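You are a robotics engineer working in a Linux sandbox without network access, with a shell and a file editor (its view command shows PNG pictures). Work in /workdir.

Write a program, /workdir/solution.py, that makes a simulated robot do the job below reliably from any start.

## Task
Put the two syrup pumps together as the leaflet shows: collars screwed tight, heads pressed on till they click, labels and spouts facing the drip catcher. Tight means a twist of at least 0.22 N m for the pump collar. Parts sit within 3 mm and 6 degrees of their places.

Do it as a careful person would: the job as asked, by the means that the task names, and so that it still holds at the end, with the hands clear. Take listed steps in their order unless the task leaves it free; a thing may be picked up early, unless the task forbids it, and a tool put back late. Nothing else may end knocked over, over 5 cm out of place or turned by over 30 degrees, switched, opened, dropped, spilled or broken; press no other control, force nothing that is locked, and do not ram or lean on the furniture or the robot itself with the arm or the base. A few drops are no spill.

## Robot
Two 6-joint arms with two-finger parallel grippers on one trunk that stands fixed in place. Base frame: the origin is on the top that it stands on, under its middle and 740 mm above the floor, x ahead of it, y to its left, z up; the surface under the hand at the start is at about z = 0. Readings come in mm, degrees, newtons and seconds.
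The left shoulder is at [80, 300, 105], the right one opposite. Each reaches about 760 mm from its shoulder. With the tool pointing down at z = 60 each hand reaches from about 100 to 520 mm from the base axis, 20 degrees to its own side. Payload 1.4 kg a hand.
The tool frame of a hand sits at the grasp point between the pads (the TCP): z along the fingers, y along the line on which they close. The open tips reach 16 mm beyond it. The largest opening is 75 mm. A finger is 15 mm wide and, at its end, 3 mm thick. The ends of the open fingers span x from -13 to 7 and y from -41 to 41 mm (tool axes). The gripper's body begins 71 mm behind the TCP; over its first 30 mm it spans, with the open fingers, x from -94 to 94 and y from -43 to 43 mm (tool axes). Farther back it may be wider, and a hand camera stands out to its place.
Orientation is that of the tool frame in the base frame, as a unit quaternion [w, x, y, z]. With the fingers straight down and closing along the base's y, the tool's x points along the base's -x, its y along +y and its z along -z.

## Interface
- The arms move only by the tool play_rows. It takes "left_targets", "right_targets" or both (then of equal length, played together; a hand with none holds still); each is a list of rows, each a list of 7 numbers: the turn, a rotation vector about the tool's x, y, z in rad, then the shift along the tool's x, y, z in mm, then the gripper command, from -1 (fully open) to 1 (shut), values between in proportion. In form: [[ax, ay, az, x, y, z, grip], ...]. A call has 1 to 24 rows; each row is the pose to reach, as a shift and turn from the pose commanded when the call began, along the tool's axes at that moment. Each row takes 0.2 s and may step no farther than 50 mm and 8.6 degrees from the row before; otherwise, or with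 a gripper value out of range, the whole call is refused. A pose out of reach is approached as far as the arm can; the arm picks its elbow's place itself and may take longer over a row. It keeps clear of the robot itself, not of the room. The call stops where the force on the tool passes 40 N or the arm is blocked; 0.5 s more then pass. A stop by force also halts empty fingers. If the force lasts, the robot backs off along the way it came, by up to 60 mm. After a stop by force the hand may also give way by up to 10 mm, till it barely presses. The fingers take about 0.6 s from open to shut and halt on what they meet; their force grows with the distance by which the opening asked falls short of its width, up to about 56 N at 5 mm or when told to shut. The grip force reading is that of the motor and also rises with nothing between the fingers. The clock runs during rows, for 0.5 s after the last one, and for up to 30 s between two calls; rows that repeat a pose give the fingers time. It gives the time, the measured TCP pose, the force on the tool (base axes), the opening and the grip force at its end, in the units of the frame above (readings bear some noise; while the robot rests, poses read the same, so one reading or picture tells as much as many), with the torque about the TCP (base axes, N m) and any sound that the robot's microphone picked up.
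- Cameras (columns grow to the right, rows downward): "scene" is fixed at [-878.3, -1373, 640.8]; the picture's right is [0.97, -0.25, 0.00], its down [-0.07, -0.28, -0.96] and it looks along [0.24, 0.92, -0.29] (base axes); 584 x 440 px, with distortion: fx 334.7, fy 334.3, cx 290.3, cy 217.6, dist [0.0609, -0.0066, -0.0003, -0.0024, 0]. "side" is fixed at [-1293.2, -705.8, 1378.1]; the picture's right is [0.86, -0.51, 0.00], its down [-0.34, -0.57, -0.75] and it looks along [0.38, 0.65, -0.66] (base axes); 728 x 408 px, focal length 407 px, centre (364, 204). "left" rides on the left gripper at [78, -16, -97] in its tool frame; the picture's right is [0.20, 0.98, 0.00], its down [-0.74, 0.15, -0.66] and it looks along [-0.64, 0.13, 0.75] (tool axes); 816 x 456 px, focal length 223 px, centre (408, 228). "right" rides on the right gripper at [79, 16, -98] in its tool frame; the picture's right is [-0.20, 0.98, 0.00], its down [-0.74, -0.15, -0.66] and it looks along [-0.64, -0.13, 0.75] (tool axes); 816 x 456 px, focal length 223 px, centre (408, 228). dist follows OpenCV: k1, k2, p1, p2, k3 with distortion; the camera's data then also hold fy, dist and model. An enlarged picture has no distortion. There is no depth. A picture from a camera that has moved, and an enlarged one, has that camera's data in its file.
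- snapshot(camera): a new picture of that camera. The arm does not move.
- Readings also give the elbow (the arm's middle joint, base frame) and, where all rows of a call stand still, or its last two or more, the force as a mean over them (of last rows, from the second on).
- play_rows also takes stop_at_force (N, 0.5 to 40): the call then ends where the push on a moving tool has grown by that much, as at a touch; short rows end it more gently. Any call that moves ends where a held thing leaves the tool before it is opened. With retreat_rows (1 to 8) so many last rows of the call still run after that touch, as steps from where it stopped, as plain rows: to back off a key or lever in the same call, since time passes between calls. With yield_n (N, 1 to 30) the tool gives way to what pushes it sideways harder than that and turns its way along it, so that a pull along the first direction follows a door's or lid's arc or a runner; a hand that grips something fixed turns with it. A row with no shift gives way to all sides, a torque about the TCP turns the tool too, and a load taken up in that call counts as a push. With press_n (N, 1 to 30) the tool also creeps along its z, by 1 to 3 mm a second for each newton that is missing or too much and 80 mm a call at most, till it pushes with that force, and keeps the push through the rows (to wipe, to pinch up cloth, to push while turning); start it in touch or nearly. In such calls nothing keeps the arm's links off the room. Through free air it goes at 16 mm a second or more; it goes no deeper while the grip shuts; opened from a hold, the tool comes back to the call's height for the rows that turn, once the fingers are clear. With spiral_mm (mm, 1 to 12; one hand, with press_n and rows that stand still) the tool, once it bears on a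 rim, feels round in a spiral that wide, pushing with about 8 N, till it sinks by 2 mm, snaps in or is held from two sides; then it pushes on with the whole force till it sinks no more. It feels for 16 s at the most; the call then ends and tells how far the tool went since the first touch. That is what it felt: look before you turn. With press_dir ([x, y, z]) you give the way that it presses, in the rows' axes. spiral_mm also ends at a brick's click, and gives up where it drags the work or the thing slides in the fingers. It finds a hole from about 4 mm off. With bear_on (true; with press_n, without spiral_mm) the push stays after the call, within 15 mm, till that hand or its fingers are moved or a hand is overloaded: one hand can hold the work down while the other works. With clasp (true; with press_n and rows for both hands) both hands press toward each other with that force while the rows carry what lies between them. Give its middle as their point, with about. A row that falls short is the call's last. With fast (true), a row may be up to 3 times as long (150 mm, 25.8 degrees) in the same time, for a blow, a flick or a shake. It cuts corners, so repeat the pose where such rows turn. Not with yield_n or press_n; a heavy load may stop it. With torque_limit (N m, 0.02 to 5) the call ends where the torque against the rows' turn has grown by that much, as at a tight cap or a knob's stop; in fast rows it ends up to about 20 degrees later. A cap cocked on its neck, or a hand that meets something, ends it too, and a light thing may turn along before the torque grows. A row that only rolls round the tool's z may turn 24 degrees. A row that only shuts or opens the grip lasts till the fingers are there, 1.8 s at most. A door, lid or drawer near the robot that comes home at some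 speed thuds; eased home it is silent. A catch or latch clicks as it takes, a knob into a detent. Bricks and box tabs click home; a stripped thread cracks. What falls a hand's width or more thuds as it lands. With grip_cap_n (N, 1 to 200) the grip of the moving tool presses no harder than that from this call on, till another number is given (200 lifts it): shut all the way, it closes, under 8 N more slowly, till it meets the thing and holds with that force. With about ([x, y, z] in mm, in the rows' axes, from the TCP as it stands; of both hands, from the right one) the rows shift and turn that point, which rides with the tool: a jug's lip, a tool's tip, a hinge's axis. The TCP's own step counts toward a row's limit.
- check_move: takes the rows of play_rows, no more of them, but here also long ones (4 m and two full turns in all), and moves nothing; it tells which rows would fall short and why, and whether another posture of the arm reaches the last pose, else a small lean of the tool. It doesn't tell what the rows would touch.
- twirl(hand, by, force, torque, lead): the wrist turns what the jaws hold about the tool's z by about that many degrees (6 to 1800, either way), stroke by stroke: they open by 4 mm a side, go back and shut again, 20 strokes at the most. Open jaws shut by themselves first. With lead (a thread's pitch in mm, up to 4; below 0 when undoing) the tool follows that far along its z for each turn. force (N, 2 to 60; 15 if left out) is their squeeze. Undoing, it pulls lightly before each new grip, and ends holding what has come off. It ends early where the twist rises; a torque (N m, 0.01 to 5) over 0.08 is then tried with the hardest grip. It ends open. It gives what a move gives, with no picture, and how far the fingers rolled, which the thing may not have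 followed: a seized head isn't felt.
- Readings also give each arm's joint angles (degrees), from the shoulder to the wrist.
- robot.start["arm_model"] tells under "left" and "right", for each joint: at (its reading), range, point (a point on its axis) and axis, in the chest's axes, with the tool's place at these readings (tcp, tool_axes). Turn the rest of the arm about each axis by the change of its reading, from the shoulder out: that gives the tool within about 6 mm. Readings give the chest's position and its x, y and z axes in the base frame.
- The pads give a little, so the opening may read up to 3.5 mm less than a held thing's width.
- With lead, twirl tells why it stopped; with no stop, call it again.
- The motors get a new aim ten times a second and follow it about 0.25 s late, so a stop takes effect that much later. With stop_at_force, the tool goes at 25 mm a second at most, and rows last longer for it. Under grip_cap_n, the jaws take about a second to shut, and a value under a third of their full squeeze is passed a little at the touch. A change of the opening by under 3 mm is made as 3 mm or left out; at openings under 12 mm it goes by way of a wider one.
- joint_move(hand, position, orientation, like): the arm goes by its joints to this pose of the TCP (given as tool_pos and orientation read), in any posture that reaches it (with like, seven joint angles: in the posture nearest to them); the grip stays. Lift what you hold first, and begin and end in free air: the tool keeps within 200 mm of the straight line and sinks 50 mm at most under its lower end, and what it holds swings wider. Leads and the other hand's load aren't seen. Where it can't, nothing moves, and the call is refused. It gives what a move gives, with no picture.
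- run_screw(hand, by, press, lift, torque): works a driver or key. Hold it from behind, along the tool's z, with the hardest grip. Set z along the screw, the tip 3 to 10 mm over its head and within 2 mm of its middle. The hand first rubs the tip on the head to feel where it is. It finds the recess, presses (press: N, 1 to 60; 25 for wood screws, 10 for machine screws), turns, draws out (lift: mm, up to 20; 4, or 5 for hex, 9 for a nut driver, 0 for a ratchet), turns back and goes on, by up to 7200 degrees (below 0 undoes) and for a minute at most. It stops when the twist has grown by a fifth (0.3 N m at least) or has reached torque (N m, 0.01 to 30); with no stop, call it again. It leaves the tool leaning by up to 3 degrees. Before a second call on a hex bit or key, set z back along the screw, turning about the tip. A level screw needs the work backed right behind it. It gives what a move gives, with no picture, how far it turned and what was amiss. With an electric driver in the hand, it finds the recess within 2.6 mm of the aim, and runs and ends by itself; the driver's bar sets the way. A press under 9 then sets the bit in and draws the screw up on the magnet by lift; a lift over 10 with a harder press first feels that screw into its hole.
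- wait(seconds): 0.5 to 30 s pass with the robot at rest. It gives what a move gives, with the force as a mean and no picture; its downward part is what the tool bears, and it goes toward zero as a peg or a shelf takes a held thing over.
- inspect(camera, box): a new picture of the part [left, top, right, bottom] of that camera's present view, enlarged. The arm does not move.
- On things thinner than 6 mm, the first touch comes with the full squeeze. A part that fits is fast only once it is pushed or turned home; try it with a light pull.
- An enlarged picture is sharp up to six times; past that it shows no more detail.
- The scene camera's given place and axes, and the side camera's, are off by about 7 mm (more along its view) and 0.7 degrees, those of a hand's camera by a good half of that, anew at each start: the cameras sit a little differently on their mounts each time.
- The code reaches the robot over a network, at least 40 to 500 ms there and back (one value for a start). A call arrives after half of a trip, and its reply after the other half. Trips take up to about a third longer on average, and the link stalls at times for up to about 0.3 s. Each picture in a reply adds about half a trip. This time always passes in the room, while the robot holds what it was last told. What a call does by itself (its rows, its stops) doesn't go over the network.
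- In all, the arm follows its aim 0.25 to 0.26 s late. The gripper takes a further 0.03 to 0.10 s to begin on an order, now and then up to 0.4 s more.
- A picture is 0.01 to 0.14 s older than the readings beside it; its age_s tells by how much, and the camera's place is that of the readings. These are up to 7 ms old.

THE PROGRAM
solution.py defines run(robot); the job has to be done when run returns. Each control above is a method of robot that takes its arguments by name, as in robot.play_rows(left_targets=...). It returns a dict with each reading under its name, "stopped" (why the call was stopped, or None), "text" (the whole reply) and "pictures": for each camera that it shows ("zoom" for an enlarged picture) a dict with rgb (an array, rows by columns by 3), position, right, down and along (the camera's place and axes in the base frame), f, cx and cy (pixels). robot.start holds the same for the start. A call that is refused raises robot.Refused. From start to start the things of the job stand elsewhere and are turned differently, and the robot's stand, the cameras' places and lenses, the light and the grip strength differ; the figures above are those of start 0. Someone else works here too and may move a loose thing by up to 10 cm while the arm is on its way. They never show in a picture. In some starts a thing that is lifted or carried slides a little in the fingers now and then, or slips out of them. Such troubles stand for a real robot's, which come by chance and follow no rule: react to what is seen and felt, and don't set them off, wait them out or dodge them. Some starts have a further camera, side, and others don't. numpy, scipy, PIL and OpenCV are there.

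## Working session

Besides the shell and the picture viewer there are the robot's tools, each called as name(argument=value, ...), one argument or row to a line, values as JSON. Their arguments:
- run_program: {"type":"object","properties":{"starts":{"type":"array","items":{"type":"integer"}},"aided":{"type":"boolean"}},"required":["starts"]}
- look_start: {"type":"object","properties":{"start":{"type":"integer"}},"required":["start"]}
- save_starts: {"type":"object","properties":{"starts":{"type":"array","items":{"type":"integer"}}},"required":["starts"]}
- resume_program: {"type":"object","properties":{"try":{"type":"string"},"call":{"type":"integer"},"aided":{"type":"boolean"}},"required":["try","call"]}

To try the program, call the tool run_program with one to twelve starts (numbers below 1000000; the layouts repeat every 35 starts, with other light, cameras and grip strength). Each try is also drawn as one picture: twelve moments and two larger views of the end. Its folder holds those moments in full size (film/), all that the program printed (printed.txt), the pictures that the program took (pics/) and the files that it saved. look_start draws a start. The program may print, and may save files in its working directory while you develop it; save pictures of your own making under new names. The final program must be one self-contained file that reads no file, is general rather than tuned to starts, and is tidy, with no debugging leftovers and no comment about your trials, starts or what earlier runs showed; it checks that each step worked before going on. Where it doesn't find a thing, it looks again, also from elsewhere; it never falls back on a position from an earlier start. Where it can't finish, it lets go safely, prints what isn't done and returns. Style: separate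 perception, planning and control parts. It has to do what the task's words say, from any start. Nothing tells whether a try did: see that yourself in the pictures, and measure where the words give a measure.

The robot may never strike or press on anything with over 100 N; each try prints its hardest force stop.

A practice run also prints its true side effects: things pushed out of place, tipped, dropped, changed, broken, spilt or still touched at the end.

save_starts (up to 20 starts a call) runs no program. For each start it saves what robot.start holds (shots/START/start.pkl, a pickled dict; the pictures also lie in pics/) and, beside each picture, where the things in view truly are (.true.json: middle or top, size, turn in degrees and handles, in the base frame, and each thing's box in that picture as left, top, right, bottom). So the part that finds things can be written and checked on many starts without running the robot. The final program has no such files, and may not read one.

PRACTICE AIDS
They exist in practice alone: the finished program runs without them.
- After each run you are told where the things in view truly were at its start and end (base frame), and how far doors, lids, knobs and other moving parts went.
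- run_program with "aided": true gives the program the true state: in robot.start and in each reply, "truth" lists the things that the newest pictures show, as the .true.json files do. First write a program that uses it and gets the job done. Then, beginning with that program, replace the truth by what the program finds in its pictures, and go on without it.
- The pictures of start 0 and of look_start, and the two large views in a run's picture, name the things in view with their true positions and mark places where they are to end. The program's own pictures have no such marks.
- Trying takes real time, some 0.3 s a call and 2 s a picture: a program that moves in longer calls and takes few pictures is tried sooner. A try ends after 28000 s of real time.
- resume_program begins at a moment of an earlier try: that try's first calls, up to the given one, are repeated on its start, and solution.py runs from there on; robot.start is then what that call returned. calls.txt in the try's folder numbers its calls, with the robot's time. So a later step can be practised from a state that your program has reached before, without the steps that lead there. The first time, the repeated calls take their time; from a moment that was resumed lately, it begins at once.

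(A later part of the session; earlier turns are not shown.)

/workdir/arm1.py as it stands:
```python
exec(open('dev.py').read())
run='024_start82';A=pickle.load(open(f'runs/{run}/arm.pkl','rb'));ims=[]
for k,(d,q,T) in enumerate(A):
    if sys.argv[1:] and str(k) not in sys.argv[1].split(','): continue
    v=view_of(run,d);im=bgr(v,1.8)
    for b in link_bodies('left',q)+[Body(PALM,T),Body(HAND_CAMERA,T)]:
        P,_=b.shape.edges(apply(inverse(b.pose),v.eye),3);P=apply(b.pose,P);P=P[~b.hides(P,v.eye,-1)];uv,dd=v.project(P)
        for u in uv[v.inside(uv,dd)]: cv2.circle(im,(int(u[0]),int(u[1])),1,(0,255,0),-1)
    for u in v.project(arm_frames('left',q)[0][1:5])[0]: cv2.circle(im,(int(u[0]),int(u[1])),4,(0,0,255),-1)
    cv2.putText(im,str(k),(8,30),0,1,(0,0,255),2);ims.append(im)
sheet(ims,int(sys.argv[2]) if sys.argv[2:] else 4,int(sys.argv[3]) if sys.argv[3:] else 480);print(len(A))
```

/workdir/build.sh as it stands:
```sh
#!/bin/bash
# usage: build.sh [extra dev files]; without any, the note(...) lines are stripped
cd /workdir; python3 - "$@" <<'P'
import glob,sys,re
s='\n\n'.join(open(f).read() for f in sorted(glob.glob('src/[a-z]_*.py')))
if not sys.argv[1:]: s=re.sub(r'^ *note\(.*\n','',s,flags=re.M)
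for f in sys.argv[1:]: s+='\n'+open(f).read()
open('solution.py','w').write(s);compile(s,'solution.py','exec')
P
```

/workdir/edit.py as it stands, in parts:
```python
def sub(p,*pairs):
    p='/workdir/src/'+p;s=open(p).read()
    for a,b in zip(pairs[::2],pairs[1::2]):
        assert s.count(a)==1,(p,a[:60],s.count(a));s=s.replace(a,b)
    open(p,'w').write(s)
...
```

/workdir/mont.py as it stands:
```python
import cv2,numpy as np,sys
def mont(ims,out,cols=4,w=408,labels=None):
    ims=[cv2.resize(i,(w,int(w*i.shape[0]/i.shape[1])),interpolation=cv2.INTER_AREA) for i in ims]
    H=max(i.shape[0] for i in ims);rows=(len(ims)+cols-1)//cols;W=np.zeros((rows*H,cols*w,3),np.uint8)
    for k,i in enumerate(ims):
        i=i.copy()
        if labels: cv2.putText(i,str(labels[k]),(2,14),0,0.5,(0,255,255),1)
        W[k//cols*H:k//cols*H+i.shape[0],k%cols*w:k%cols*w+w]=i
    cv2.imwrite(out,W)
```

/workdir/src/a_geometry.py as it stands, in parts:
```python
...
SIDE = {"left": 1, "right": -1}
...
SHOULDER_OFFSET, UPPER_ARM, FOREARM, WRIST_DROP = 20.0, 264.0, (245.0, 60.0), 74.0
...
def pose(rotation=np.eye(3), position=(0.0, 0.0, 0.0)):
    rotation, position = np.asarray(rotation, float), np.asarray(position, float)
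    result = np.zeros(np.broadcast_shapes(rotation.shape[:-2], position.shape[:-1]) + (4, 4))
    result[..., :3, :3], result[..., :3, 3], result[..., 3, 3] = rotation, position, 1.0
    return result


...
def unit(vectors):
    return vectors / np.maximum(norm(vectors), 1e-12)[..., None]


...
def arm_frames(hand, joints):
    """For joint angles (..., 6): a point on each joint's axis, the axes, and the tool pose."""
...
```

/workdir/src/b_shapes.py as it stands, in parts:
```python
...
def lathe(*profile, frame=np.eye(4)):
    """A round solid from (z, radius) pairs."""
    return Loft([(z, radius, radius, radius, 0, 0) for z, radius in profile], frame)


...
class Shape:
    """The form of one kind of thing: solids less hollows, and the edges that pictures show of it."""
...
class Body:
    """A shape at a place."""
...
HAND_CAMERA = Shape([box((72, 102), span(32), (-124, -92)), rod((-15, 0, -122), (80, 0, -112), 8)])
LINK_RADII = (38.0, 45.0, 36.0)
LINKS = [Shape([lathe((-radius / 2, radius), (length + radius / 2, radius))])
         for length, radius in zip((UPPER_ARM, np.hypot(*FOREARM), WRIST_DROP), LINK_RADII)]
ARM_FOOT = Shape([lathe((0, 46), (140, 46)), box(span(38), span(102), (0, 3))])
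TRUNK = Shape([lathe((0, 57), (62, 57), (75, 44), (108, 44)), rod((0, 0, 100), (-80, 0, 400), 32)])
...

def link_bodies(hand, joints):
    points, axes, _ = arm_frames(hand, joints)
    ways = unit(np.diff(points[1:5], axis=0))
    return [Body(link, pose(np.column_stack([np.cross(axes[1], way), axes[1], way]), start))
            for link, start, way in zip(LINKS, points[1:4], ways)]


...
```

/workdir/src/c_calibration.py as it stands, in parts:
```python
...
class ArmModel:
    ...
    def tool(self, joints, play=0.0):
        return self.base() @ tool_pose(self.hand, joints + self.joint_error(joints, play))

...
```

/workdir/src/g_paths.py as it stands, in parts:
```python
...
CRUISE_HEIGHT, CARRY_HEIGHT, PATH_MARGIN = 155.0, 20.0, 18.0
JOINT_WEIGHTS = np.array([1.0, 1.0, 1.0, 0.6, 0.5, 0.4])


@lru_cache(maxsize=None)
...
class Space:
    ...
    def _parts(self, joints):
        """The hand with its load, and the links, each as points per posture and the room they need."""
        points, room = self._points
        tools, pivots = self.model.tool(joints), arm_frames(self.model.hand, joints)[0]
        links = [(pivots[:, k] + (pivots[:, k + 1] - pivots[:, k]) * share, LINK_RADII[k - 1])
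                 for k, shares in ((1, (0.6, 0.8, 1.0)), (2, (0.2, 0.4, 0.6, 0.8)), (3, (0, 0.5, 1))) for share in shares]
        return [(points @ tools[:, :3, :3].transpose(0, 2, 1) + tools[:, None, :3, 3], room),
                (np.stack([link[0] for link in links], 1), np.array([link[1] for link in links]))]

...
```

```bash
cd /workdir && export OMP_NUM_THREADS=1 && cp -r src old/src_025 && python3 - <<'E'
from edit import *
sub('b_shapes','''LINK_RADII = (38.0, 45.0, 36.0)
LINKS = [Shape([lathe((-radius / 2, radius), (length + radius / 2, radius))])
         for length, radius in zip((UPPER_ARM, np.hypot(*FOREARM), WRIST_DROP), LINK_RADII)]
''','''LINK_LENGTHS, LINK_RADII = (UPPER_ARM, FOREARM[1], FOREARM[0], WRIST_DROP, 76.0), (38.0, 38.0, 35.0, 36.0, 37.0)
LINKS = [Shape([lathe((-radius * 0.7, radius), (length + radius * 0.7, radius))])
         for length, radius in zip(LINK_LENGTHS, LINK_RADII)]
''','''def link_bodies(hand, joints):
    points, axes, _ = arm_frames(hand, joints)
    ways = unit(np.diff(points[1:5], axis=0))
    return [Body(link, pose(np.column_stack([np.cross(axes[1], way), axes[1], way]), start))
            for link, start, way in zip(LINKS, points[1:4], ways)]
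''','''def link_frames(hand, joints):
    """Poses of upper arm, knuckle, forearm, wrist and wrist motor, each with its z along that link."""
    points, axes, _ = arm_frames(hand, joints)
    (_, shoulder, elbow, bend, wrist, _), across = np.moveaxis(points, -2, 0), axes[..., 1, :]
    knuckle = elbow + FOREARM[1] * unit(FOREARM[1] * (bend - elbow) + FOREARM[0] * np.cross(bend - elbow, across))
    starts = (shoulder, elbow, knuckle, bend, wrist + 10 * unit(bend - wrist))
    ways = map(unit, (elbow - shoulder, knuckle - elbow, bend - knuckle, wrist - bend, SIDE[hand] * axes[..., 4, :]))
    return [pose(np.stack([np.cross(across, way), across, way], -1), start) for start, way in zip(starts, ways)]


def link_bodies(hand, joints):
    return [Body(link, frame) for link, frame in zip(LINKS, link_frames(hand, joints))]
''')
sub('g_paths','''        tools, pivots = self.model.tool(joints), arm_frames(self.model.hand, joints)[0]
        links = [(pivots[:, k] + (pivots[:, k + 1] - pivots[:, k]) * share, LINK_RADII[k - 1])
                 for k, shares in ((1, (0.6, 0.8, 1.0)), (2, (0.2, 0.4, 0.6, 0.8)), (3, (0, 0.5, 1))) for share in shares]
''','''        tools, frames = self.model.tool(joints), link_frames(self.model.hand, joints)
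        links = [(frame[:, :3, 3] + frame[:, :3, 2] * length * share, radius)
                 for frame, length, radius, shares in zip(frames, LINK_LENGTHS, LINK_RADII, LINK_SHARES) for share in shares]
''','''JOINT_WEIGHTS = np.array([1.0, 1.0, 1.0, 0.6, 0.5, 0.4])
''','''JOINT_WEIGHTS = np.array([1.0, 1.0, 1.0, 0.6, 0.5, 0.4])
LINK_SHARES = ((0.6, 0.8, 1.0), (1.0,), (0.2, 0.4, 0.6, 0.8), (0.0, 0.5, 1.0), (0.5, 1.0))
''')
E
cat edit.py; cat dev.py | head -60; ./build.sh devlog.py; python3 arm1.py 2>&1 | tail -3; grep -n "link_bodies\|LINK" src/*.py
```

```text
def sub(p,*pairs):
    p='/workdir/src/'+p;s=open(p).read()
    for a,b in zip(pairs[::2],pairs[1::2]):
        assert s.count(a)==1,(p,a[:60],s.count(a));s=s.replace(a,b)
    open(p,'w').write(s)
def between(p,a,b,new):
    p='/workdir/src/'+p;s=open(p).read();i=s.index(a);j=s.index(b,i) if b else len(s);open(p,'w').write(s[:i]+new+s[j:])
import glob,pickle,sys,os,time,json
for _f in sorted(glob.glob('/workdir/src/[a-z]_*.py')): exec(compile(open(_f).read(),_f,'exec'))
np.set_printoptions(precision=2,suppress=True,linewidth=170)
from mont import mont
def unquat(q): return Rotation.from_quat([q[1],q[2],q[3],q[0]]).as_matrix()
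def old_views(run):
    L=pickle.load(open(f'runs/{run}/log.pkl','rb'));V=[];play={h:0 for h in HANDS};last={h:0.4 for h in HANDS}
    for e in L:
        if e['kind']=='play':
            h=e['hand'];q=e['r'][h+'_joint angles'][0];play[h]=np.clip(play[h]-(q-last[h])/0.1,-1,1);last[h]=q;continue
        h=e['hand'];p=list(e['r']['pics'].values())[0]
        T=pose(Rotation.from_matrix(np.c_[p['right'],p['down'],p['along']]).as_matrix(),p['position'])
        v=View(h,cv2.imread(f"runs/{run}/im{e['n']:04d}.png")[...,::-1].copy(),p['f'],np.array([p['cx'],p['cy']])-0.5,joint_angles(h,T@inverse(CAMERA_MOUNT[h])),play[h],75.,T)
        v.n=e['n'];v.kind=e['kind'];V.append(v)
    return V
def cal_views(run):
    D,M=pickle.load(open(f'pics/cal_{run}.pkl','rb'));V=[]
    for d in D:
        v=View(d['hand'],d['rgb'],d['focal'],d['centre'],d['joints'],d['play'],75.,d['camera']);v.mount=ArmModel(v.hand,M[v.hand]).mount();v.n=d['n'];v.kind=d['kind'];v.good=d['good'];V.append(v)
    return V
def truth0(run):
    L=pickle.load(open(f'runs/{run}/log.pkl','rb'));out={}
    for e in L:
        for t in e['r'].get('truth',[]): out[(t['name'],tuple(t['centre']))]=t
    return list(out.values())
def rectify(v,O,ex,ey,xr,yr,s=8,grid=10,gain=1.6):
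    X,Y=np.meshgrid(np.arange(xr[0],xr[1],1/s),np.arange(yr[1],yr[0],-1/s));P=np.array(O)+X[...,None]*ex+Y[...,None]*ey
    uv,_=v.project(P);im=cv2.convertScaleAbs(cv2.remap(v.rgb,uv.astype('f4'),None,cv2.INTER_CUBIC)[...,::-1].copy(),alpha=gain)
    for x in range(int(np.ceil(xr[0]/grid))*grid,int(xr[1]),grid):
        for y in range(int(np.ceil(yr[0]/grid))*grid,int(yr[1])+1,grid): cv2.circle(im,(int((x-xr[0])*s),int((yr[1]-y)*s)),1,(0,255,0) if x and y else (0,0,255),-1)
    return im
def best_views(V,X,n=6,rad=0,key=None):
    c=[]
    for v in V:
        uv,d=v.project(np.array(X,float));r=rad*v.focal/max(d,1)
        if v.kind=='zoom' and v.good and v.inside(uv,d,r+2): c.append((key(v) if key else -v.focal/d,v))
    return [v for _,v in sorted(c,key=lambda a:a[0])[:n]]
def draw(im,v,body,col=(0,255,0),others=(),sp=1,rad=0):
    eye=v.camera[:3,3];P,_=body.shape.edges(apply(inverse(body.pose),eye),sp);P=apply(body.pose,P)
    h=body.hides(P,eye,-0.35)
    for o in others: h|=o.hides(P,eye,0)
    uv,d=v.project(P[~h])
    for u in uv[v.inside(uv,d)]:
        if rad: cv2.circle(im,(int(round(u[0])),int(round(u[1]))),rad,col,-1)
        else: im[int(round(u[1])),int(round(u[0]))]=col
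    return im
def bgr(v,gain=1.4): return cv2.convertScaleAbs(v.rgb[...,::-1].copy(),alpha=gain)
KIND={'syrup stand':'stand','drip catcher':'catcher','brown sugar jar':'brown jar','honey jar':'honey jar','pump barrel':'barrel','pump spring':'spring','pump plunger':'plunger','pump collar':'collar','pump head':'head','parts drainer':'drainer'}
def truth_body(t):
    k=KIND.get(t['name'])
    if k is None: return None,None
    S=SHAPES[k];R=turn(2,t['yaw'])@turn(0,t['tilt'])
    return k,Body(S,pose(R,np.array(t['centre'])-R@S.middle))
def crop(im,v,b,pad=1.15,size=300):
    uv,d=v.project(apply(b.pose,b.shape.surface));lo,hi=uv.min(0),uv.max(0);c=(lo+hi)/2;r=max((hi-lo).max()/2*pad,12)
    s=size/2/r;Mx=np.array([[s,0,size/2-c[0]*s],[0,s,size/2-c[1]*s]]);return Mx
def overlay(v,b,others=(),size=300,gain=1.5,pad=1.15):
    Mx=crop(None,v,b,pad,size);im=cv2.warpAffine(bgr(v,gain),Mx,(size,size),flags=cv2.INTER_CUBIC)
    P,px,_,_=visible_edges(v,b,others,250)
    for u in px@Mx[:,:2].T+Mx[:,2]:
13
src/b_shapes.py:263:LINK_RADII = (38.0, 45.0, 36.0)
src/b_shapes.py:264:LINKS = [Shape([lathe((-radius / 2, radius), (length + radius / 2, radius))])
src/b_shapes.py:265:         for length, radius in zip((UPPER_ARM, np.hypot(*FOREARM), WRIST_DROP), LINK_RADII)]
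src/b_shapes.py:279:def link_bodies(hand, joints):
src/b_shapes.py:283:            for link, start, way in zip(LINKS, points[1:4], ways)]
src/b_shapes.py:287:    return hand_bodies(tool, opening) + [Body(HAND_CAMERA, tool)] + link_bodies(hand, joints)
src/g_paths.py:55:        links = [(pivots[:, k] + (pivots[:, k + 1] - pivots[:, k]) * share, LINK_RADII[k - 1])
src/h_grasps.py:257:            giver = link_bodies(giving.hand, postures[0][k, 0])
src/l_rig.py:62:        view.robot = ROBOT_BASE + link_bodies(arm.hand, arm.joints) + self.arms[OTHER[arm.hand]].bodies()Traceback (most recent call last):
  File "<stdin>", line 2, in <module>
  File "/workdir/edit.py", line 2, in sub
    p='/workdir/src/'+p;s=open(p).read()
                          ~~~~^^^
FileNotFoundError: [Errno 2] No such file or directory: '/workdir/src/b_shapes'
```

```bash
cd /workdir && cat src/h_grasps.py
```

```text
# ======================================================================================
# Planning: grasps, ways to a part's place, and places to look from
# ======================================================================================

PAD = np.array([-3.0, 0.0, 8.0])
SPARE_OPENING, APPROACH, LIFT, SHOVE_GAP, REGRASP_COST = 16.0, 55.0, 25.0, 14.0, 3.0
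EASY_SPOT = np.array([350.0, 0.0, 0.0])
ALL_ROUND, ALL_TILTS = range(0, 360, 15), range(-180, 180, 10)


@dataclass(frozen=True, eq=False)
class Hold:
    """A place where the pads may close on a part, given in a frame on that part.

    The pads' middle is at least at height, and the fingertips reach down to lowest at most. The hand
    comes from any of the turns about the frame's z, tilted from that axis by any of the tilts.
    """
    width: float
    height: float
    lowest: float
    turns: tuple = ALL_ROUND
    tilts: tuple = ALL_TILTS
    offsets: tuple = (0,)
    cost: float = 0.0
    for_fitting: bool = True
    frame: np.ndarray = field(default_factory=pose)


JAR_HOLDS = [Hold(56, 98, 0, (0, 90, 180, 270), range(-30, 100, 10)),
             Hold(32.2, 0, 121, tilts=range(-30, 100, 10), cost=1.2),
             Hold(56, 72, 0, (0, 90, 180, 270), range(40, 140, 10), cost=0.3, for_fitting=False)]
HOLDS = {
    "catcher": [Hold(53.2, 8, 3.5, (0, 180), range(-30, 50, 10), (-20, 0, 20)),
                Hold(53.2, 8, 3.5, (0, 180), range(-30, 50, 10), (-40, 40), cost=0.5),
                Hold(53.2, 8, 3.5, (0, 180), range(-60, 60, 10), (-62, 62), cost=2.0, for_fitting=False)],
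    "brown jar": JAR_HOLDS,
    "honey jar": JAR_HOLDS,
    "barrel": [Hold(32.4, 119.5, 0, tilts=range(-180, 180, 5), offsets=(0, -4)),
               *(Hold(22, height, 0, offsets=(0, -4), cost=1.0, for_fitting=False) for height in (68, 80, 95))],
    "spring": [Hold(14, 0, 14, offsets=(0, -3)), Hold(14, 0, 14, offsets=(-6,), cost=1.5)],
    "plunger": [Hold(8, 0, 50, offsets=(0, -3)), Hold(8, 0, 50, offsets=(-6,), cost=1.5),
                Hold(15.8, 10, 0, offsets=(0, -3), cost=1.0, for_fitting=False)],
    "collar": [Hold(42, 16, 10)],
    "head": [Hold(28, 20, 11, range(0, 360, 10)),
             Hold(18, 4, 0, cost=1.0, for_fitting=False),
             Hold(7.1, 35, 0, tilts=range(40, 140, 10), offsets=(0, -4), cost=1.5, for_fitting=False, frame=SPOUT.frame)],
}


@dataclass(frozen=True, eq=False)
class Grasp:
    """A tool pose in a part's frame. Grasps of one family differ only by the part's symmetry."""
    pose: np.ndarray
    hold: Hold
    family: int = 0
    cost: float = 0.0


def grasp_pose(height, azimuth, tilt, offset=0.0):
    """The tool pose that puts the pads' middle on a point of a part's x-z plane."""
    return pose(turn(2, azimuth)) @ shift(offset, 0, height) @ pose(turn(1, -np.asarray(tilt)) @ TOOL_DOWN) @ shift(*-PAD)


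def tip_depth(tilt):
    """How far the fingertips reach below the pads' middle."""
    return 10 * abs(np.sin(np.radians(tilt))) + 8 * np.cos(np.radians(tilt))


def symmetry(kind):
    """The turn about its z after which a part serves alike; 0 if any turn will do."""
    return 360 if kind in JARS else LOOKS[kind].period


def alike_grasps(kind, grasp):
    return [replace(grasp, pose=pose(turn(2, angle)) @ grasp.pose) for angle in np.arange(0, 360, symmetry(kind) or 7.5)]


@lru_cache(maxsize=None)
def grasps_of(kind):
    """All grasps of a kind in which the hand touches the part with its pads alone."""
    period, families, grasps = symmetry(kind), {}, []
    for hold in HOLDS[kind]:
        shut, room = hand_points(round(hold.width + 1))
        wide = hand_points(round(hold.width + SPARE_OPENING))[0]
        points = np.vstack([shut] + [wide - (0, 0, back) for back in (0, 12, 24)])
        for azimuth, tilt, offset in itertools.product(hold.turns, hold.tilts, hold.offsets):
            frame = hold.frame @ grasp_pose(max(hold.height, hold.lowest + tip_depth(tilt)), azimuth, tilt, offset)
            if (SHAPES[kind].distance(apply(frame, points)) - np.tile(room, 4) * (points[:, 2] < -70)).min() > -0.3:
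                family = families.setdefault((hold, tilt, offset, period and azimuth % period), len(families))
                grasps.append(Grasp(frame, hold, family, hold.cost + abs(offset) / 100))
    return grasps


@dataclass
class Place:
    """Where a part is to rest.

    It is brought down from rise above that and let go at drop above it, by jaws that open by spare.
    """
    pose: np.ndarray
    drop: float = 0.0
    rise: float = LIFT
    final: bool = False
    spare: float = SPARE_OPENING


@dataclass
class Move:
    """One carrying of a part: with which hand and grasp, and to which place.

    If that place is in mid-air, onward is the move with which the other hand takes over.
    """
    hand: str
    grasp: Grasp
    place: Place
    onward: "Move" = None


def lift_to_free(scene, thing):
    """How far a thing has to be lifted straight up to be out of whatever it is in."""
    for lift in np.arange(LIFT, 180, 10):
        lifted = Body(thing.shape, moved(thing.pose, UP * (lift - 8)))
        if all(max(overlap(lifted, other), overlap(other, lifted)) < 0.5 for other in scene.others(thing)):
            break
    return lift


def posture_cost(hand, joints):
    """How unwelcome postures are: near a joint's end, stretched, in the wrist's dead point or loose at the shoulder."""
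    slack = 1 - ramp(np.abs(gravity_torques(hand, np.nan_to_num(joints))[..., 1]), 0.6, 1.5)
    return (3 * (1 - ramp(joint_margin(joints), 2, 14)) ** 2 + 2 * (1 - ramp(joints[..., 2], 24, 50)) ** 2
            + 3 * ramp(np.abs(joints[..., 4] - 90), 50, 88) ** 2 + 0.5 * slack)


def crowding_cost(space, joints):
    """How unwelcome postures (N, stations, 6) are for their nearness to things and to the table."""
    least, lowest = (values.reshape(joints.shape[:2]).min(1) for values in space.survey(joints.reshape(-1, 6), 12.0))
    cost = 4 * (1 - ramp(least, 0, 12)) ** 2 + 7 * (1 - ramp(lowest, -2, 4)) ** 2
    return np.where((least > 0.8) & (lowest > -2), cost, np.inf)


def station_costs(space, stations):
    """How unwelcome sequences (N, stations) of tool poses are; infinite where one can't be followed."""
    joints, costs = space.postures(stations), np.full(len(stations), np.inf)
    smooth = np.abs(joints - joints[:, :1]).max((1, 2)) < 50
    if smooth.any():
        costs[smooth] = posture_cost(space.model.hand, joints[smooth]).max(1) + crowding_cost(space, joints[smooth])
    return costs


def dislike(hand, grasps, shunned):
    """For grasp poses: an added cost for being like those of some moves that went wrong."""
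    gaps = [norm(difference(grasps, move.grasp.pose)) for move in shunned if move.hand == hand]
    return sum(4 * np.exp(-(gap / 30) ** 2) for gap in gaps)


def hidden_from(eyes, point, occluders):
    """Which eyes can't see a point."""
    probes = point + (eyes[:, None] - point) * np.linspace(0.1, 1, 24)[:, None]
    near = [other for other in occluders if norm(other.middle - point) < other.shape.radius + 300]
    return np.any([np.zeros(len(eyes), bool)] + [other.distance(probes).min(1) < 1 for other in near], 0)


def can_share(shape, giving, taking):
    """Whether the hand of one move can see and grip a part while the hand of another holds it."""
    bodies = [Body(HAND_CAMERA, giving.grasp.pose)] + [
        body for spare in (0, SPARE_OPENING) for body in hand_bodies(giving.grasp.pose, giving.grasp.hold.width + spare)]
    points, room = hand_points(round(taking.grasp.hold.width + SPARE_OPENING))
    stations = [taking.grasp.pose @ shift(z=-back) for back in (0, APPROACH / 2, APPROACH)]
    eyes = (np.array(stations) @ CAMERA_MOUNT[taking.hand])[:, :3, 3]
    return (all((body.distance(apply(station, points)) - 3 * room).min() > 6 for station in stations for body in bodies)
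            and not hidden_from(eyes, shape.middle, bodies).any())


class Planner:
    """Chooses how to bring one thing to its place, by way of free spots on the table or the other hand if need be."""

    def __init__(self, scene, models, thing, grasps=None):
        self.scene, self.models, self.thing = scene, models, thing
        self.grasps, self.obstacles = grasps or grasps_of(thing.kind), scene.obstacles(thing)
        self.frames = np.array([grasp.pose for grasp in self.grasps])
        self.families = np.array([grasp.family for grasp in self.grasps])
        self.widths = np.array([grasp.hold.width for grasp in self.grasps])

    def costs(self, place, hand, slant=0.27):
        """For each grasp: the cost of gripping, or letting go of, the thing at a place.

        The line on which the jaws close may be off the level by an angle whose sine is slant.
        """
        tools = moved(place.pose @ self.frames, (0, 0, place.drop))
        stations = np.stack([tools, tools @ shift(z=-APPROACH / 2), tools @ shift(z=-APPROACH),
                             moved(tools, (0, 0, place.rise - place.drop))], 1)
        usable = (np.abs(tools[:, 2, 1]) < slant) & (tools[:, 2, 2] < 0.3) & (joint_margin(joint_angles(hand, tools)) > -3)
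        usable &= [grasp.hold.for_fitting or not place.final for grasp in self.grasps]
        costs = np.full(len(tools), np.inf)
        for width in np.unique(self.widths[usable]):
            space = Space(self.models[hand], self.obstacles, width + place.spare, floor=-99.0)
            index = np.flatnonzero(usable & (self.widths == width))
            costs[index] = station_costs(space, stations[index])
        index = np.flatnonzero(np.isfinite(costs))
        if not place.final:
            eyes = (stations[index, 2] @ CAMERA_MOUNT[hand])[:, :3, 3]
            occluders = [other for other in self.scene.others(self.thing) if other.kind != "drainer"]
            costs[index] += 2.0 * hidden_from(eyes, apply(place.pose, self.thing.shape.middle), occluders)
        return costs + 3 * np.abs(tools[:, 2, 1]) + 0.4 * (1 + tools[:, 2, 2])

    def _options(self, place, shunned=()):
        """For each hand and family: the least cost at a place, and the grasp that has it."""
        least = np.full((2, self.families.max() + 1), np.inf)
        which = np.zeros(least.shape, int)
        for row, hand in enumerate(HANDS):
            costs = self.costs(place, hand) + [grasp.cost / 2 for grasp in self.grasps] + dislike(hand, self.frames, shunned)
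            for index in np.argsort(-costs):
                least[row, self.families[index]], which[row, self.families[index]] = costs[index], index
        return least, which

    def free_spots(self, any_way_up=False):
        """Resting places for the thing with room around them, in no order."""
        kind, (low, high) = self.thing.kind, self.scene.extent
        for _ in range(3000):
            tilt = RANDOM.choice(LOOKS[kind].tilts) if any_way_up else LOOKS[kind].tilts[0]
            body = Body(self.thing.shape, resting(kind, tilt, *RANDOM.uniform(low, high), RANDOM.uniform(0, 360)))
            if all(other.distance(body.points[::4]).min() > 24 for other in self.obstacles
                   if norm(other.middle - body.middle) < other.shape.radius + body.shape.radius + 24):
                yield Place(body.pose)

    def best_tool(self, place, hand):
        """Of the planner's grasps, the tool pose that suits a place best, or None."""
        costs = np.minimum(self.costs(place, hand), 5 + self.costs(replace(place, drop=place.drop + 4), hand, 0.42))
        return place.pose @ self.frames[np.argmin(costs)] if np.isfinite(costs).any() else None

    def _move(self, start, end, place):
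        total = start[0] + end[0]
        row, family = np.unravel_index(np.argmin(total), total.shape)
        taken, left = self.grasps[start[1][row, family]], self.grasps[end[1][row, family]]
        return total.min(), Move(HANDS[row], taken, replace(place, pose=place.pose @ left.pose @ inverse(taken.pose)))

    def _start(self, lift):
        sunk = min(self.thing.points[:, 2].min(), 0.0)
        return Place(moved(self.thing.pose, UP * -sunk), rise=lift)

    def _meeting(self, giving, taking):
        """The cost and the pose of the best place in mid-air for the hands of two moves to meet."""
        frames = pose(Rotation.random(3000, RANDOM).as_matrix(), RANDOM.uniform((150, -160, 150), (460, 160, 400), (3000, 3)))
        for move in (giving, taking):
            frames = frames[joint_margin(joint_angles(move.hand, frames @ move.grasp.pose)) > 10]
        frames = frames[:30]
        if not len(frames):
            return np.inf, None
        costs, postures = frames[:, 2, 3] / 300, []
        for move in (giving, taking):
            space = Space(self.models[move.hand], self.obstacles, move.grasp.hold.width + SPARE_OPENING)
            stations = np.stack([frames @ move.grasp.pose @ shift(z=-back) for back in (0, APPROACH)], 1)
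            postures.append(space.postures(stations))
            costs += np.where(space.clearance(postures[-1]).min(1) > PATH_MARGIN, station_costs(space, stations), np.inf)
        for k in np.argsort(costs)[:np.isfinite(costs).sum()]:
            giver = link_bodies(giving.hand, postures[0][k, 0])
            if Space(self.models[taking.hand], giver, FULL_OPENING).clearance(postures[1][k]).min() > PATH_MARGIN:
                return costs[k], frames[k]
        return np.inf, None

    def _passing(self, shunned, places):
        """The cost and the move of the best way to one of some places on which the thing passes from hand to hand."""
        start, ways = self._start(lift_to_free(self.scene, self.thing)), []
        extra = np.array([grasp.cost for grasp in self.grasps])
        firsts = {hand: self.costs(start, hand) + extra + dislike(hand, self.frames, shunned) for hand in HANDS}
        for place in places:
            for taker, least in zip(HANDS, self._options(place)[0]):
                totals = firsts[OTHER[taker]][:, None] + least[self.families]
                pairs = np.argwhere(np.isfinite(totals) & (self.frames[:, :3, 2] @ self.frames[:, :3, 2].T < 0.2))
                order = np.argsort(totals[tuple(pairs.T)] + RANDOM.uniform(0, 4, len(pairs)))
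                for first, second in pairs[order[:250]]:
                    giving, taking = Move(OTHER[taker], self.grasps[first], start), Move(taker, self.grasps[second], place)
                    if can_share(self.thing.shape, giving, taking):
                        cost, frame = self._meeting(giving, taking)
                        if np.isfinite(cost):
                            ways.append((cost + totals[first, second], replace(giving, place=Place(frame, rise=0.0), onward=taking)))
            if ways:
                break
        return min(ways, key=lambda way: way[0], default=(np.inf, None))

    def nudge(self, goal, shunned):
        """The best move that shifts the thing to a nearby pose without lifting it, or None."""
        end = Place(goal, rise=0.0, final=True)
        cost, move = self._move(self._options(self._start(0.0), shunned), self._options(end), end)
        return move if np.isfinite(cost) else None

    def can_reach(self, place):
        return np.isfinite(self._options(place)[0]).any()

    def next_move(self, goal, shunned):
        """The first move of the cheapest way to the goal, or None. The like of shunned moves is avoided.

        A jar whose label hasn't been seen is first put on a free spot, and so is a thing that no way leads on from.
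        """
        start, end = self._options(self._start(lift_to_free(self.scene, self.thing)), shunned), self._options(goal)
        if np.isinf(start[0]).all():
            return None
        is_jar, stops = self.thing.kind in JARS, []
        best = (np.inf, None) if is_jar and not self.thing.label_known else self._move(start, end, goal)
        for count, spot in enumerate(self.free_spots()):
            if count == 25 and np.isinf(best[0]) and not is_jar:
                best = self._passing(shunned, [goal] + [stop[1].place for stop in stops if np.isfinite(stop[3])][:4])
                if best[1]:
                    break
            if best[0] < start[0].min() + end[0].min() + REGRASP_COST + count / 12 or count > 120:
                break
            options = self._options(spot)
            (before, move), after = self._move(start, options, spot), (options[0] + end[0]).min()
            before += norm((spot.pose - self.thing.pose)[:2, 3]) / 500
            ways = [(before + after + REGRASP_COST, move)]
            for other_before, other_move, other_options, other_after in stops:
                between = (options[0] + other_options[0]).min() + 2 * REGRASP_COST
                ways += [(before + between + other_after, move), (other_before + between + after, other_move)]
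            best = min([best] + ways, key=lambda way: way[0])
            stops.append((before, move, options, after))
        if np.isinf(best[0]):
            spots = itertools.islice(self.free_spots(self.thing.is_tumbled), 60)
            best = min([best] + [self._move(start, self._options(spot), spot) for spot in spots], key=lambda way: way[0])
        return best[1] if np.isfinite(best[0]) else None

    def freeing_push(self):
        """For a thing that can't be gripped where it is: the frame along whose y to push it, and how far; or None."""
        thing, options = self.thing, []
        points, frame = thing.points[::3], self._start(LIFT).pose
        centre = np.append(points[:, :2].mean(0), max(points[:, 2].min(), 0) + 3.5)
        for heading, length in itertools.product(range(0, 360, 20), (30, 70)):
            ahead = turn(2, heading)[:, 1]
            swept = points + np.linspace(0, length, 8)[:, None, None] * ahead
            room = np.min([other.distance(swept).min(1) for other in self.obstacles], 0)
            if room.min() > min(room[0] - 1, 8):
                behind = centre - np.arange(150)[:, None] * ahead
                near = np.min([thing.distance(behind + UP * rise) for rise in (0, 8, 16)], 0) < SHOVE_GAP
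                way = upright(*behind[np.flatnonzero(near).max(initial=0)], heading)
                cost = min(self._options(Place(moved(frame, ahead * length)))[0].min(), 20)
                options.append((cost + norm(centre + ahead * length - EASY_SPOT) / 200, way, length))
        for _, way, length in sorted(options, key=lambda option: option[0]):
            if best_shove(self.scene, self.models, thing, way, length + SHOVE_GAP):
                return way, length
        return None

    def can_carry(self, move, in_the_way):
        """Whether there is a way from where the thing rests to the place of a move."""
        space = Space(self.models[move.hand], self.obstacles + in_the_way, move.grasp.hold.width,
                      Body(self.thing.shape, inverse(move.grasp.pose)), keep_level=self.thing.is_standing_jar)
        ends = np.array([moved(self.thing.pose, UP * lift_to_free(self.scene, self.thing)),
                         moved(move.place.pose, UP * move.place.rise)])
        joints = space.model.motor_angles(ends @ move.grasp.pose)
        return np.isfinite(joints).all() and space.route(*joints) is not None


def best_stroke(models, obstacles, collar, shunned):
    """For turning a collar clockwise: a move with the first grasp, and the angle that it can sweep from there."""
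    hold, azimuths, options = HOLDS["collar"][0], np.arange(0, 360, 6), []
    for hand, tilt in itertools.product(HANDS, range(-20, 80, 10)):
        grasps = grasp_pose(max(hold.height, hold.lowest + tip_depth(tilt)), azimuths, tilt)
        tools = collar.pose @ grasps
        space = Space(models[hand], obstacles, hold.width + SPARE_OPENING)
        costs = station_costs(space, np.stack([tools, tools @ shift(z=-APPROACH)], 1)) + dislike(hand, grasps, shunned)
        joints = space.postures(tools)
        for first in np.flatnonzero(np.isfinite(costs)):
            for count in range(3, 24):
                swept = (first - np.arange(count + 1)) % len(azimuths)
                if not np.abs(np.diff(joints[swept], axis=0)).max() < 20:
                    break
                options.append((costs[swept].max() + 40 / count, hand, grasps[first], 6.0 * count))
    cost, hand, grasp, angle = min(options, key=lambda option: option[0], default=(np.inf, None, None, None))
    return (Move(hand, Grasp(grasp, hold), Place(collar.pose)), angle) if np.isfinite(cost) else None


def best_shove(scene, models, thing, start, length):
    """For pushing a thing along the y of a frame with the shut fingertips: the hand and its first tool pose."""
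    tools = np.array([start @ grasp_pose(tip_depth(tilt), azimuth, tilt)
                      for azimuth in ALL_ROUND for tilt in range(-30, 70, 10)])
    before = np.stack([tools, tools @ shift(z=-APPROACH), moved(tools, (0, 0, LIFT))], 1)
    pushing = np.stack([tools, moved(tools, start[:3, 1] * length)], 1)
    costs = np.array([station_costs(Space(models[hand], scene.obstacles(), 0.0), before)
                      + station_costs(Space(models[hand], scene.obstacles(thing), 0.0), pushing) for hand in HANDS])
    costs += 0.8 * (1 + tools[:, 2, 2]) + 2 * (1 - np.abs(tools[:, :3, 1] @ start[:3, 1]))
    row, index = np.unravel_index(np.argmin(costs), costs.shape)
    return (HANDS[row], tools[index]) if np.isfinite(costs[row, index]) else None


def viewpoints(space, start, point, occluders, facing=None, distance=200.0, elevations=(20, 70)):
    """Postures from which the camera shows a point, the most convenient first.

    facing is a level direction from the point toward the camera, if that matters.
    """
    count, hand = 1500, space.model.hand
    azimuth = RANDOM.uniform(0, 360, count) if facing is None else (
        np.degrees(np.arctan2(facing[1], facing[0])) + RANDOM.uniform(-60, 60, count))
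    sight = (turn(2, azimuth) @ turn(1, -90 - RANDOM.uniform(*elevations, count)) @ turn(2, RANDOM.uniform(0, 360, count)))
    off_middle = turn(1, RANDOM.uniform(-25, 25, count)) @ turn(0, -RANDOM.uniform(14, 26, count))
    cameras = pose(sight @ off_middle, point - sight[..., 2] * distance * RANDOM.uniform(0.85, 1.3, (count, 1)))
    joints = space.postures(cameras @ inverse(space.model.mount()))
    keep = np.flatnonzero(np.isfinite(joints).all(1))
    keep = keep[~hidden_from(cameras[keep, :3, 3], point, occluders)]
    keep = keep[space.clearance(joints[keep]) > 20]
    costs = posture_cost(hand, joints[keep]) + np.abs(joints[keep] - start).max(1) / 80
    if facing is not None:
        costs += 4 * (1 + unit(sight[keep, :2, 2]) @ facing[:2])
    return [(costs[k], joints[keep[k]]) for k in np.argsort(costs)[:6]]
```

```bash
cd /workdir && export OMP_NUM_THREADS=1 && python3 - <<'E'
from edit import *
sub('b_shapes.py','''LINK_RADII = (38.0, 45.0, 36.0)
LINKS = [Shape([lathe((-radius / 2, radius), (length + radius / 2, radius))])
         for length, radius in zip((UPPER_ARM, np.hypot(*FOREARM), WRIST_DROP), LINK_RADII)]
''','''LINK_LENGTHS, LINK_RADII = (UPPER_ARM, FOREARM[1], FOREARM[0], WRIST_DROP, 76.0), (38.0, 38.0, 35.0, 36.0, 37.0)
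LINKS = [Shape([lathe((-radius * 0.7, radius), (length + radius * 0.7, radius))])
         for length, radius in zip(LINK_LENGTHS, LINK_RADII)]
''','''def link_bodies(hand, joints):
    points, axes, _ = arm_frames(hand, joints)
    ways = unit(np.diff(points[1:5], axis=0))
    return [Body(link, pose(np.column_stack([np.cross(axes[1], way), axes[1], way]), start))
            for link, start, way in zip(LINKS, points[1:4], ways)]
''','''def link_frames(hand, joints):
    """Poses of upper arm, knuckle, forearm, wrist and wrist motor, each with its z along that link."""
    points, axes, _ = arm_frames(hand, joints)
    (_, shoulder, elbow, bend, wrist, _), across = np.moveaxis(points, -2, 0), axes[..., 1, :]
    knuckle = elbow + FOREARM[1] * unit(FOREARM[1] * (bend - elbow) + FOREARM[0] * np.cross(bend - elbow, across))
    starts = (shoulder, elbow, knuckle, bend, wrist + 10 * unit(bend - wrist))
    ways = map(unit, (elbow - shoulder, knuckle - elbow, bend - knuckle, wrist - bend, SIDE[hand] * axes[..., 4, :]))
    return [pose(np.stack([np.cross(across, way), across, way], -1), start) for start, way in zip(starts, ways)]


def link_bodies(hand, joints):
    return [Body(link, frame) for link, frame in zip(LINKS, link_frames(hand, joints))]
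''')
sub('g_paths.py','''        tools, pivots = self.model.tool(joints), arm_frames(self.model.hand, joints)[0]
        links = [(pivots[:, k] + (pivots[:, k + 1] - pivots[:, k]) * share, LINK_RADII[k - 1])
                 for k, shares in ((1, (0.6, 0.8, 1.0)), (2, (0.2, 0.4, 0.6, 0.8)), (3, (0, 0.5, 1))) for share in shares]
''','''        tools, frames = self.model.tool(joints), link_frames(self.model.hand, joints)
        links = [(frame[:, :3, 3] + frame[:, :3, 2] * length * share, radius)
                 for frame, length, radius, shares in zip(frames, LINK_LENGTHS, LINK_RADII, LINK_SHARES) for share in shares]
''','''JOINT_WEIGHTS = np.array([1.0, 1.0, 1.0, 0.6, 0.5, 0.4])
''','''JOINT_WEIGHTS = np.array([1.0, 1.0, 1.0, 0.6, 0.5, 0.4])
LINK_SHARES = ((0.6, 0.8, 1.0), (1.0,), (0.2, 0.4, 0.6, 0.8), (0.0, 0.5, 1.0), (0.5, 1.0))
''')
E
python3 arm1.py 0,2,4,6,8,10 3 620; cat mock.py; ls runs | grep 008_
```

```text
13
"""usage: mock.py run  -- runs solution.py against an ideal robot with a cached scene (no pictures)"""
import sys,os,pickle,time,numpy as np
run_name=sys.argv[1]
D={};exec(open('dev.py').read(),D)
V,M=D['calibrated'](run_name);SC=D['load_scene'](run_name);start=pickle.load(open(f'runs/{run_name}/log.pkl','rb'))[0][3]
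G={'__name__':'solution'};import types;mod=types.ModuleType('solution');sys.modules['solution']=mod;G=mod.__dict__
exec(compile(open('solution.py').read(),'solution.py','exec'),G);globals().update({k:v for k,v in G.items() if not k.startswith('__')})
os.makedirs(f'/tmp/mock/{run_name}',exist_ok=True);os.chdir(f'/tmp/mock/{run_name}');os.system('rm -f *')
class Robot:
    class Refused(Exception): pass
    def __init__(s):
        s.T={h:pose(D['unquat'](start[h+'_orientation']),start[h+'_tool_pos']) for h in HANDS};s.o={h:75. for h in HANDS};s.t=0;s.calls=0;s.start=s.reply()
    def reply(s):
        r=dict(stopped=None,text='',time=s.t,pictures={})
        for h in HANDS:
            q=Rotation.from_matrix(s.T[h][:3,:3]).as_quat();r.update({h+'_orientation':q[[3,0,1,2]],h+'_tool_pos':s.T[h][:3,3],h+'_opening':s.o[h],h+'_wrist_force':[0,0,0],h+'_wrist_torque':[0,0,0]})
        return r
    def play_rows(s,**kw):
        for h in HANDS:
            if h+'_targets' in kw:
                rows=np.array(kw[h+'_targets']);assert 1<=len(rows)<=24 and np.isfinite(rows).all()
                P=np.concatenate([[s.T[h]],s.T[h]@small_motion(np.c_[np.degrees(rows[:,:3]),rows[:,3:6]])]);d=difference(P[1:],P[:-1])
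                assert norm(d[:,:3]).max()<8.6 and norm(d[:,3:]).max()<50
                s.T[h]=P[-1];s.t+=0.2*len(rows)+0.9;s.calls+=1
                s.o[h]=(1-rows[-1,6])*37.5 if rows[-1,6]<1 else (s.o[h]-17 if 'grip_cap_n' in kw else s.o[h])
        return s.reply()
    def snapshot(s,camera,key=None):
        C=s.T[camera]@CAMERA_MOUNT[camera];r=s.reply();s.t+=2
        r['pictures'][key or camera]=dict(rgb=np.zeros((4,4,3),np.uint8),right=C[:3,0],down=C[:3,1],along=C[:3,2],position=C[:3,3],f=223,cx=408,cy=228);return r
    def wait(s,seconds): s.t+=seconds;return s.reply()
    def inspect(s,camera,box): return s.snapshot(camera,'zoom')
G['fit_pose']=lambda body,*a,**k:Fit(body.pose,0.9,100)
def stock(self,*a,**k):
    if self.things: return
    self.things=[Thing(SHAPES[t.kind],t.pose,t.kind) for t in SC.things];self.clutter=Body(Relief(SC.clutter.shape.heights,2*CELL),SC.clutter.pose);self.extent=SC.extent
def solve(self):
    for h in HANDS: self.models[h].values=M[h].values
    return 0.3
G['Scene'].take_stock=stock;G['Scene'].table_level=lambda s,v:0.;G['Scene'].map_the_rest=lambda s,v:0.;G['Calibration'].lower=lambda *a:0;G['Calibration'].add=lambda s,v:None;G['Calibration'].solve=solve
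G['bore_is_empty']=lambda *a:False;G['label_votes']=lambda *a:np.array([[1,1],[1,0],[1,0],[1,0.]])
G['press_home']=lambda *a:True
G['turn_collar']=lambda a,f,x,angle,*r:(angle,True)
G['COLLAR_TIGHT']=129
r=Robot();t=time.time();G['run'](r);print(run_name,'sim %.0f s, %d calls, cpu %.0f s'%(r.t,r.calls,time.time()-t))
008_start0
008_start1
008_start13
008_start17
008_start4
008_start5
008_start8
008_start9
```

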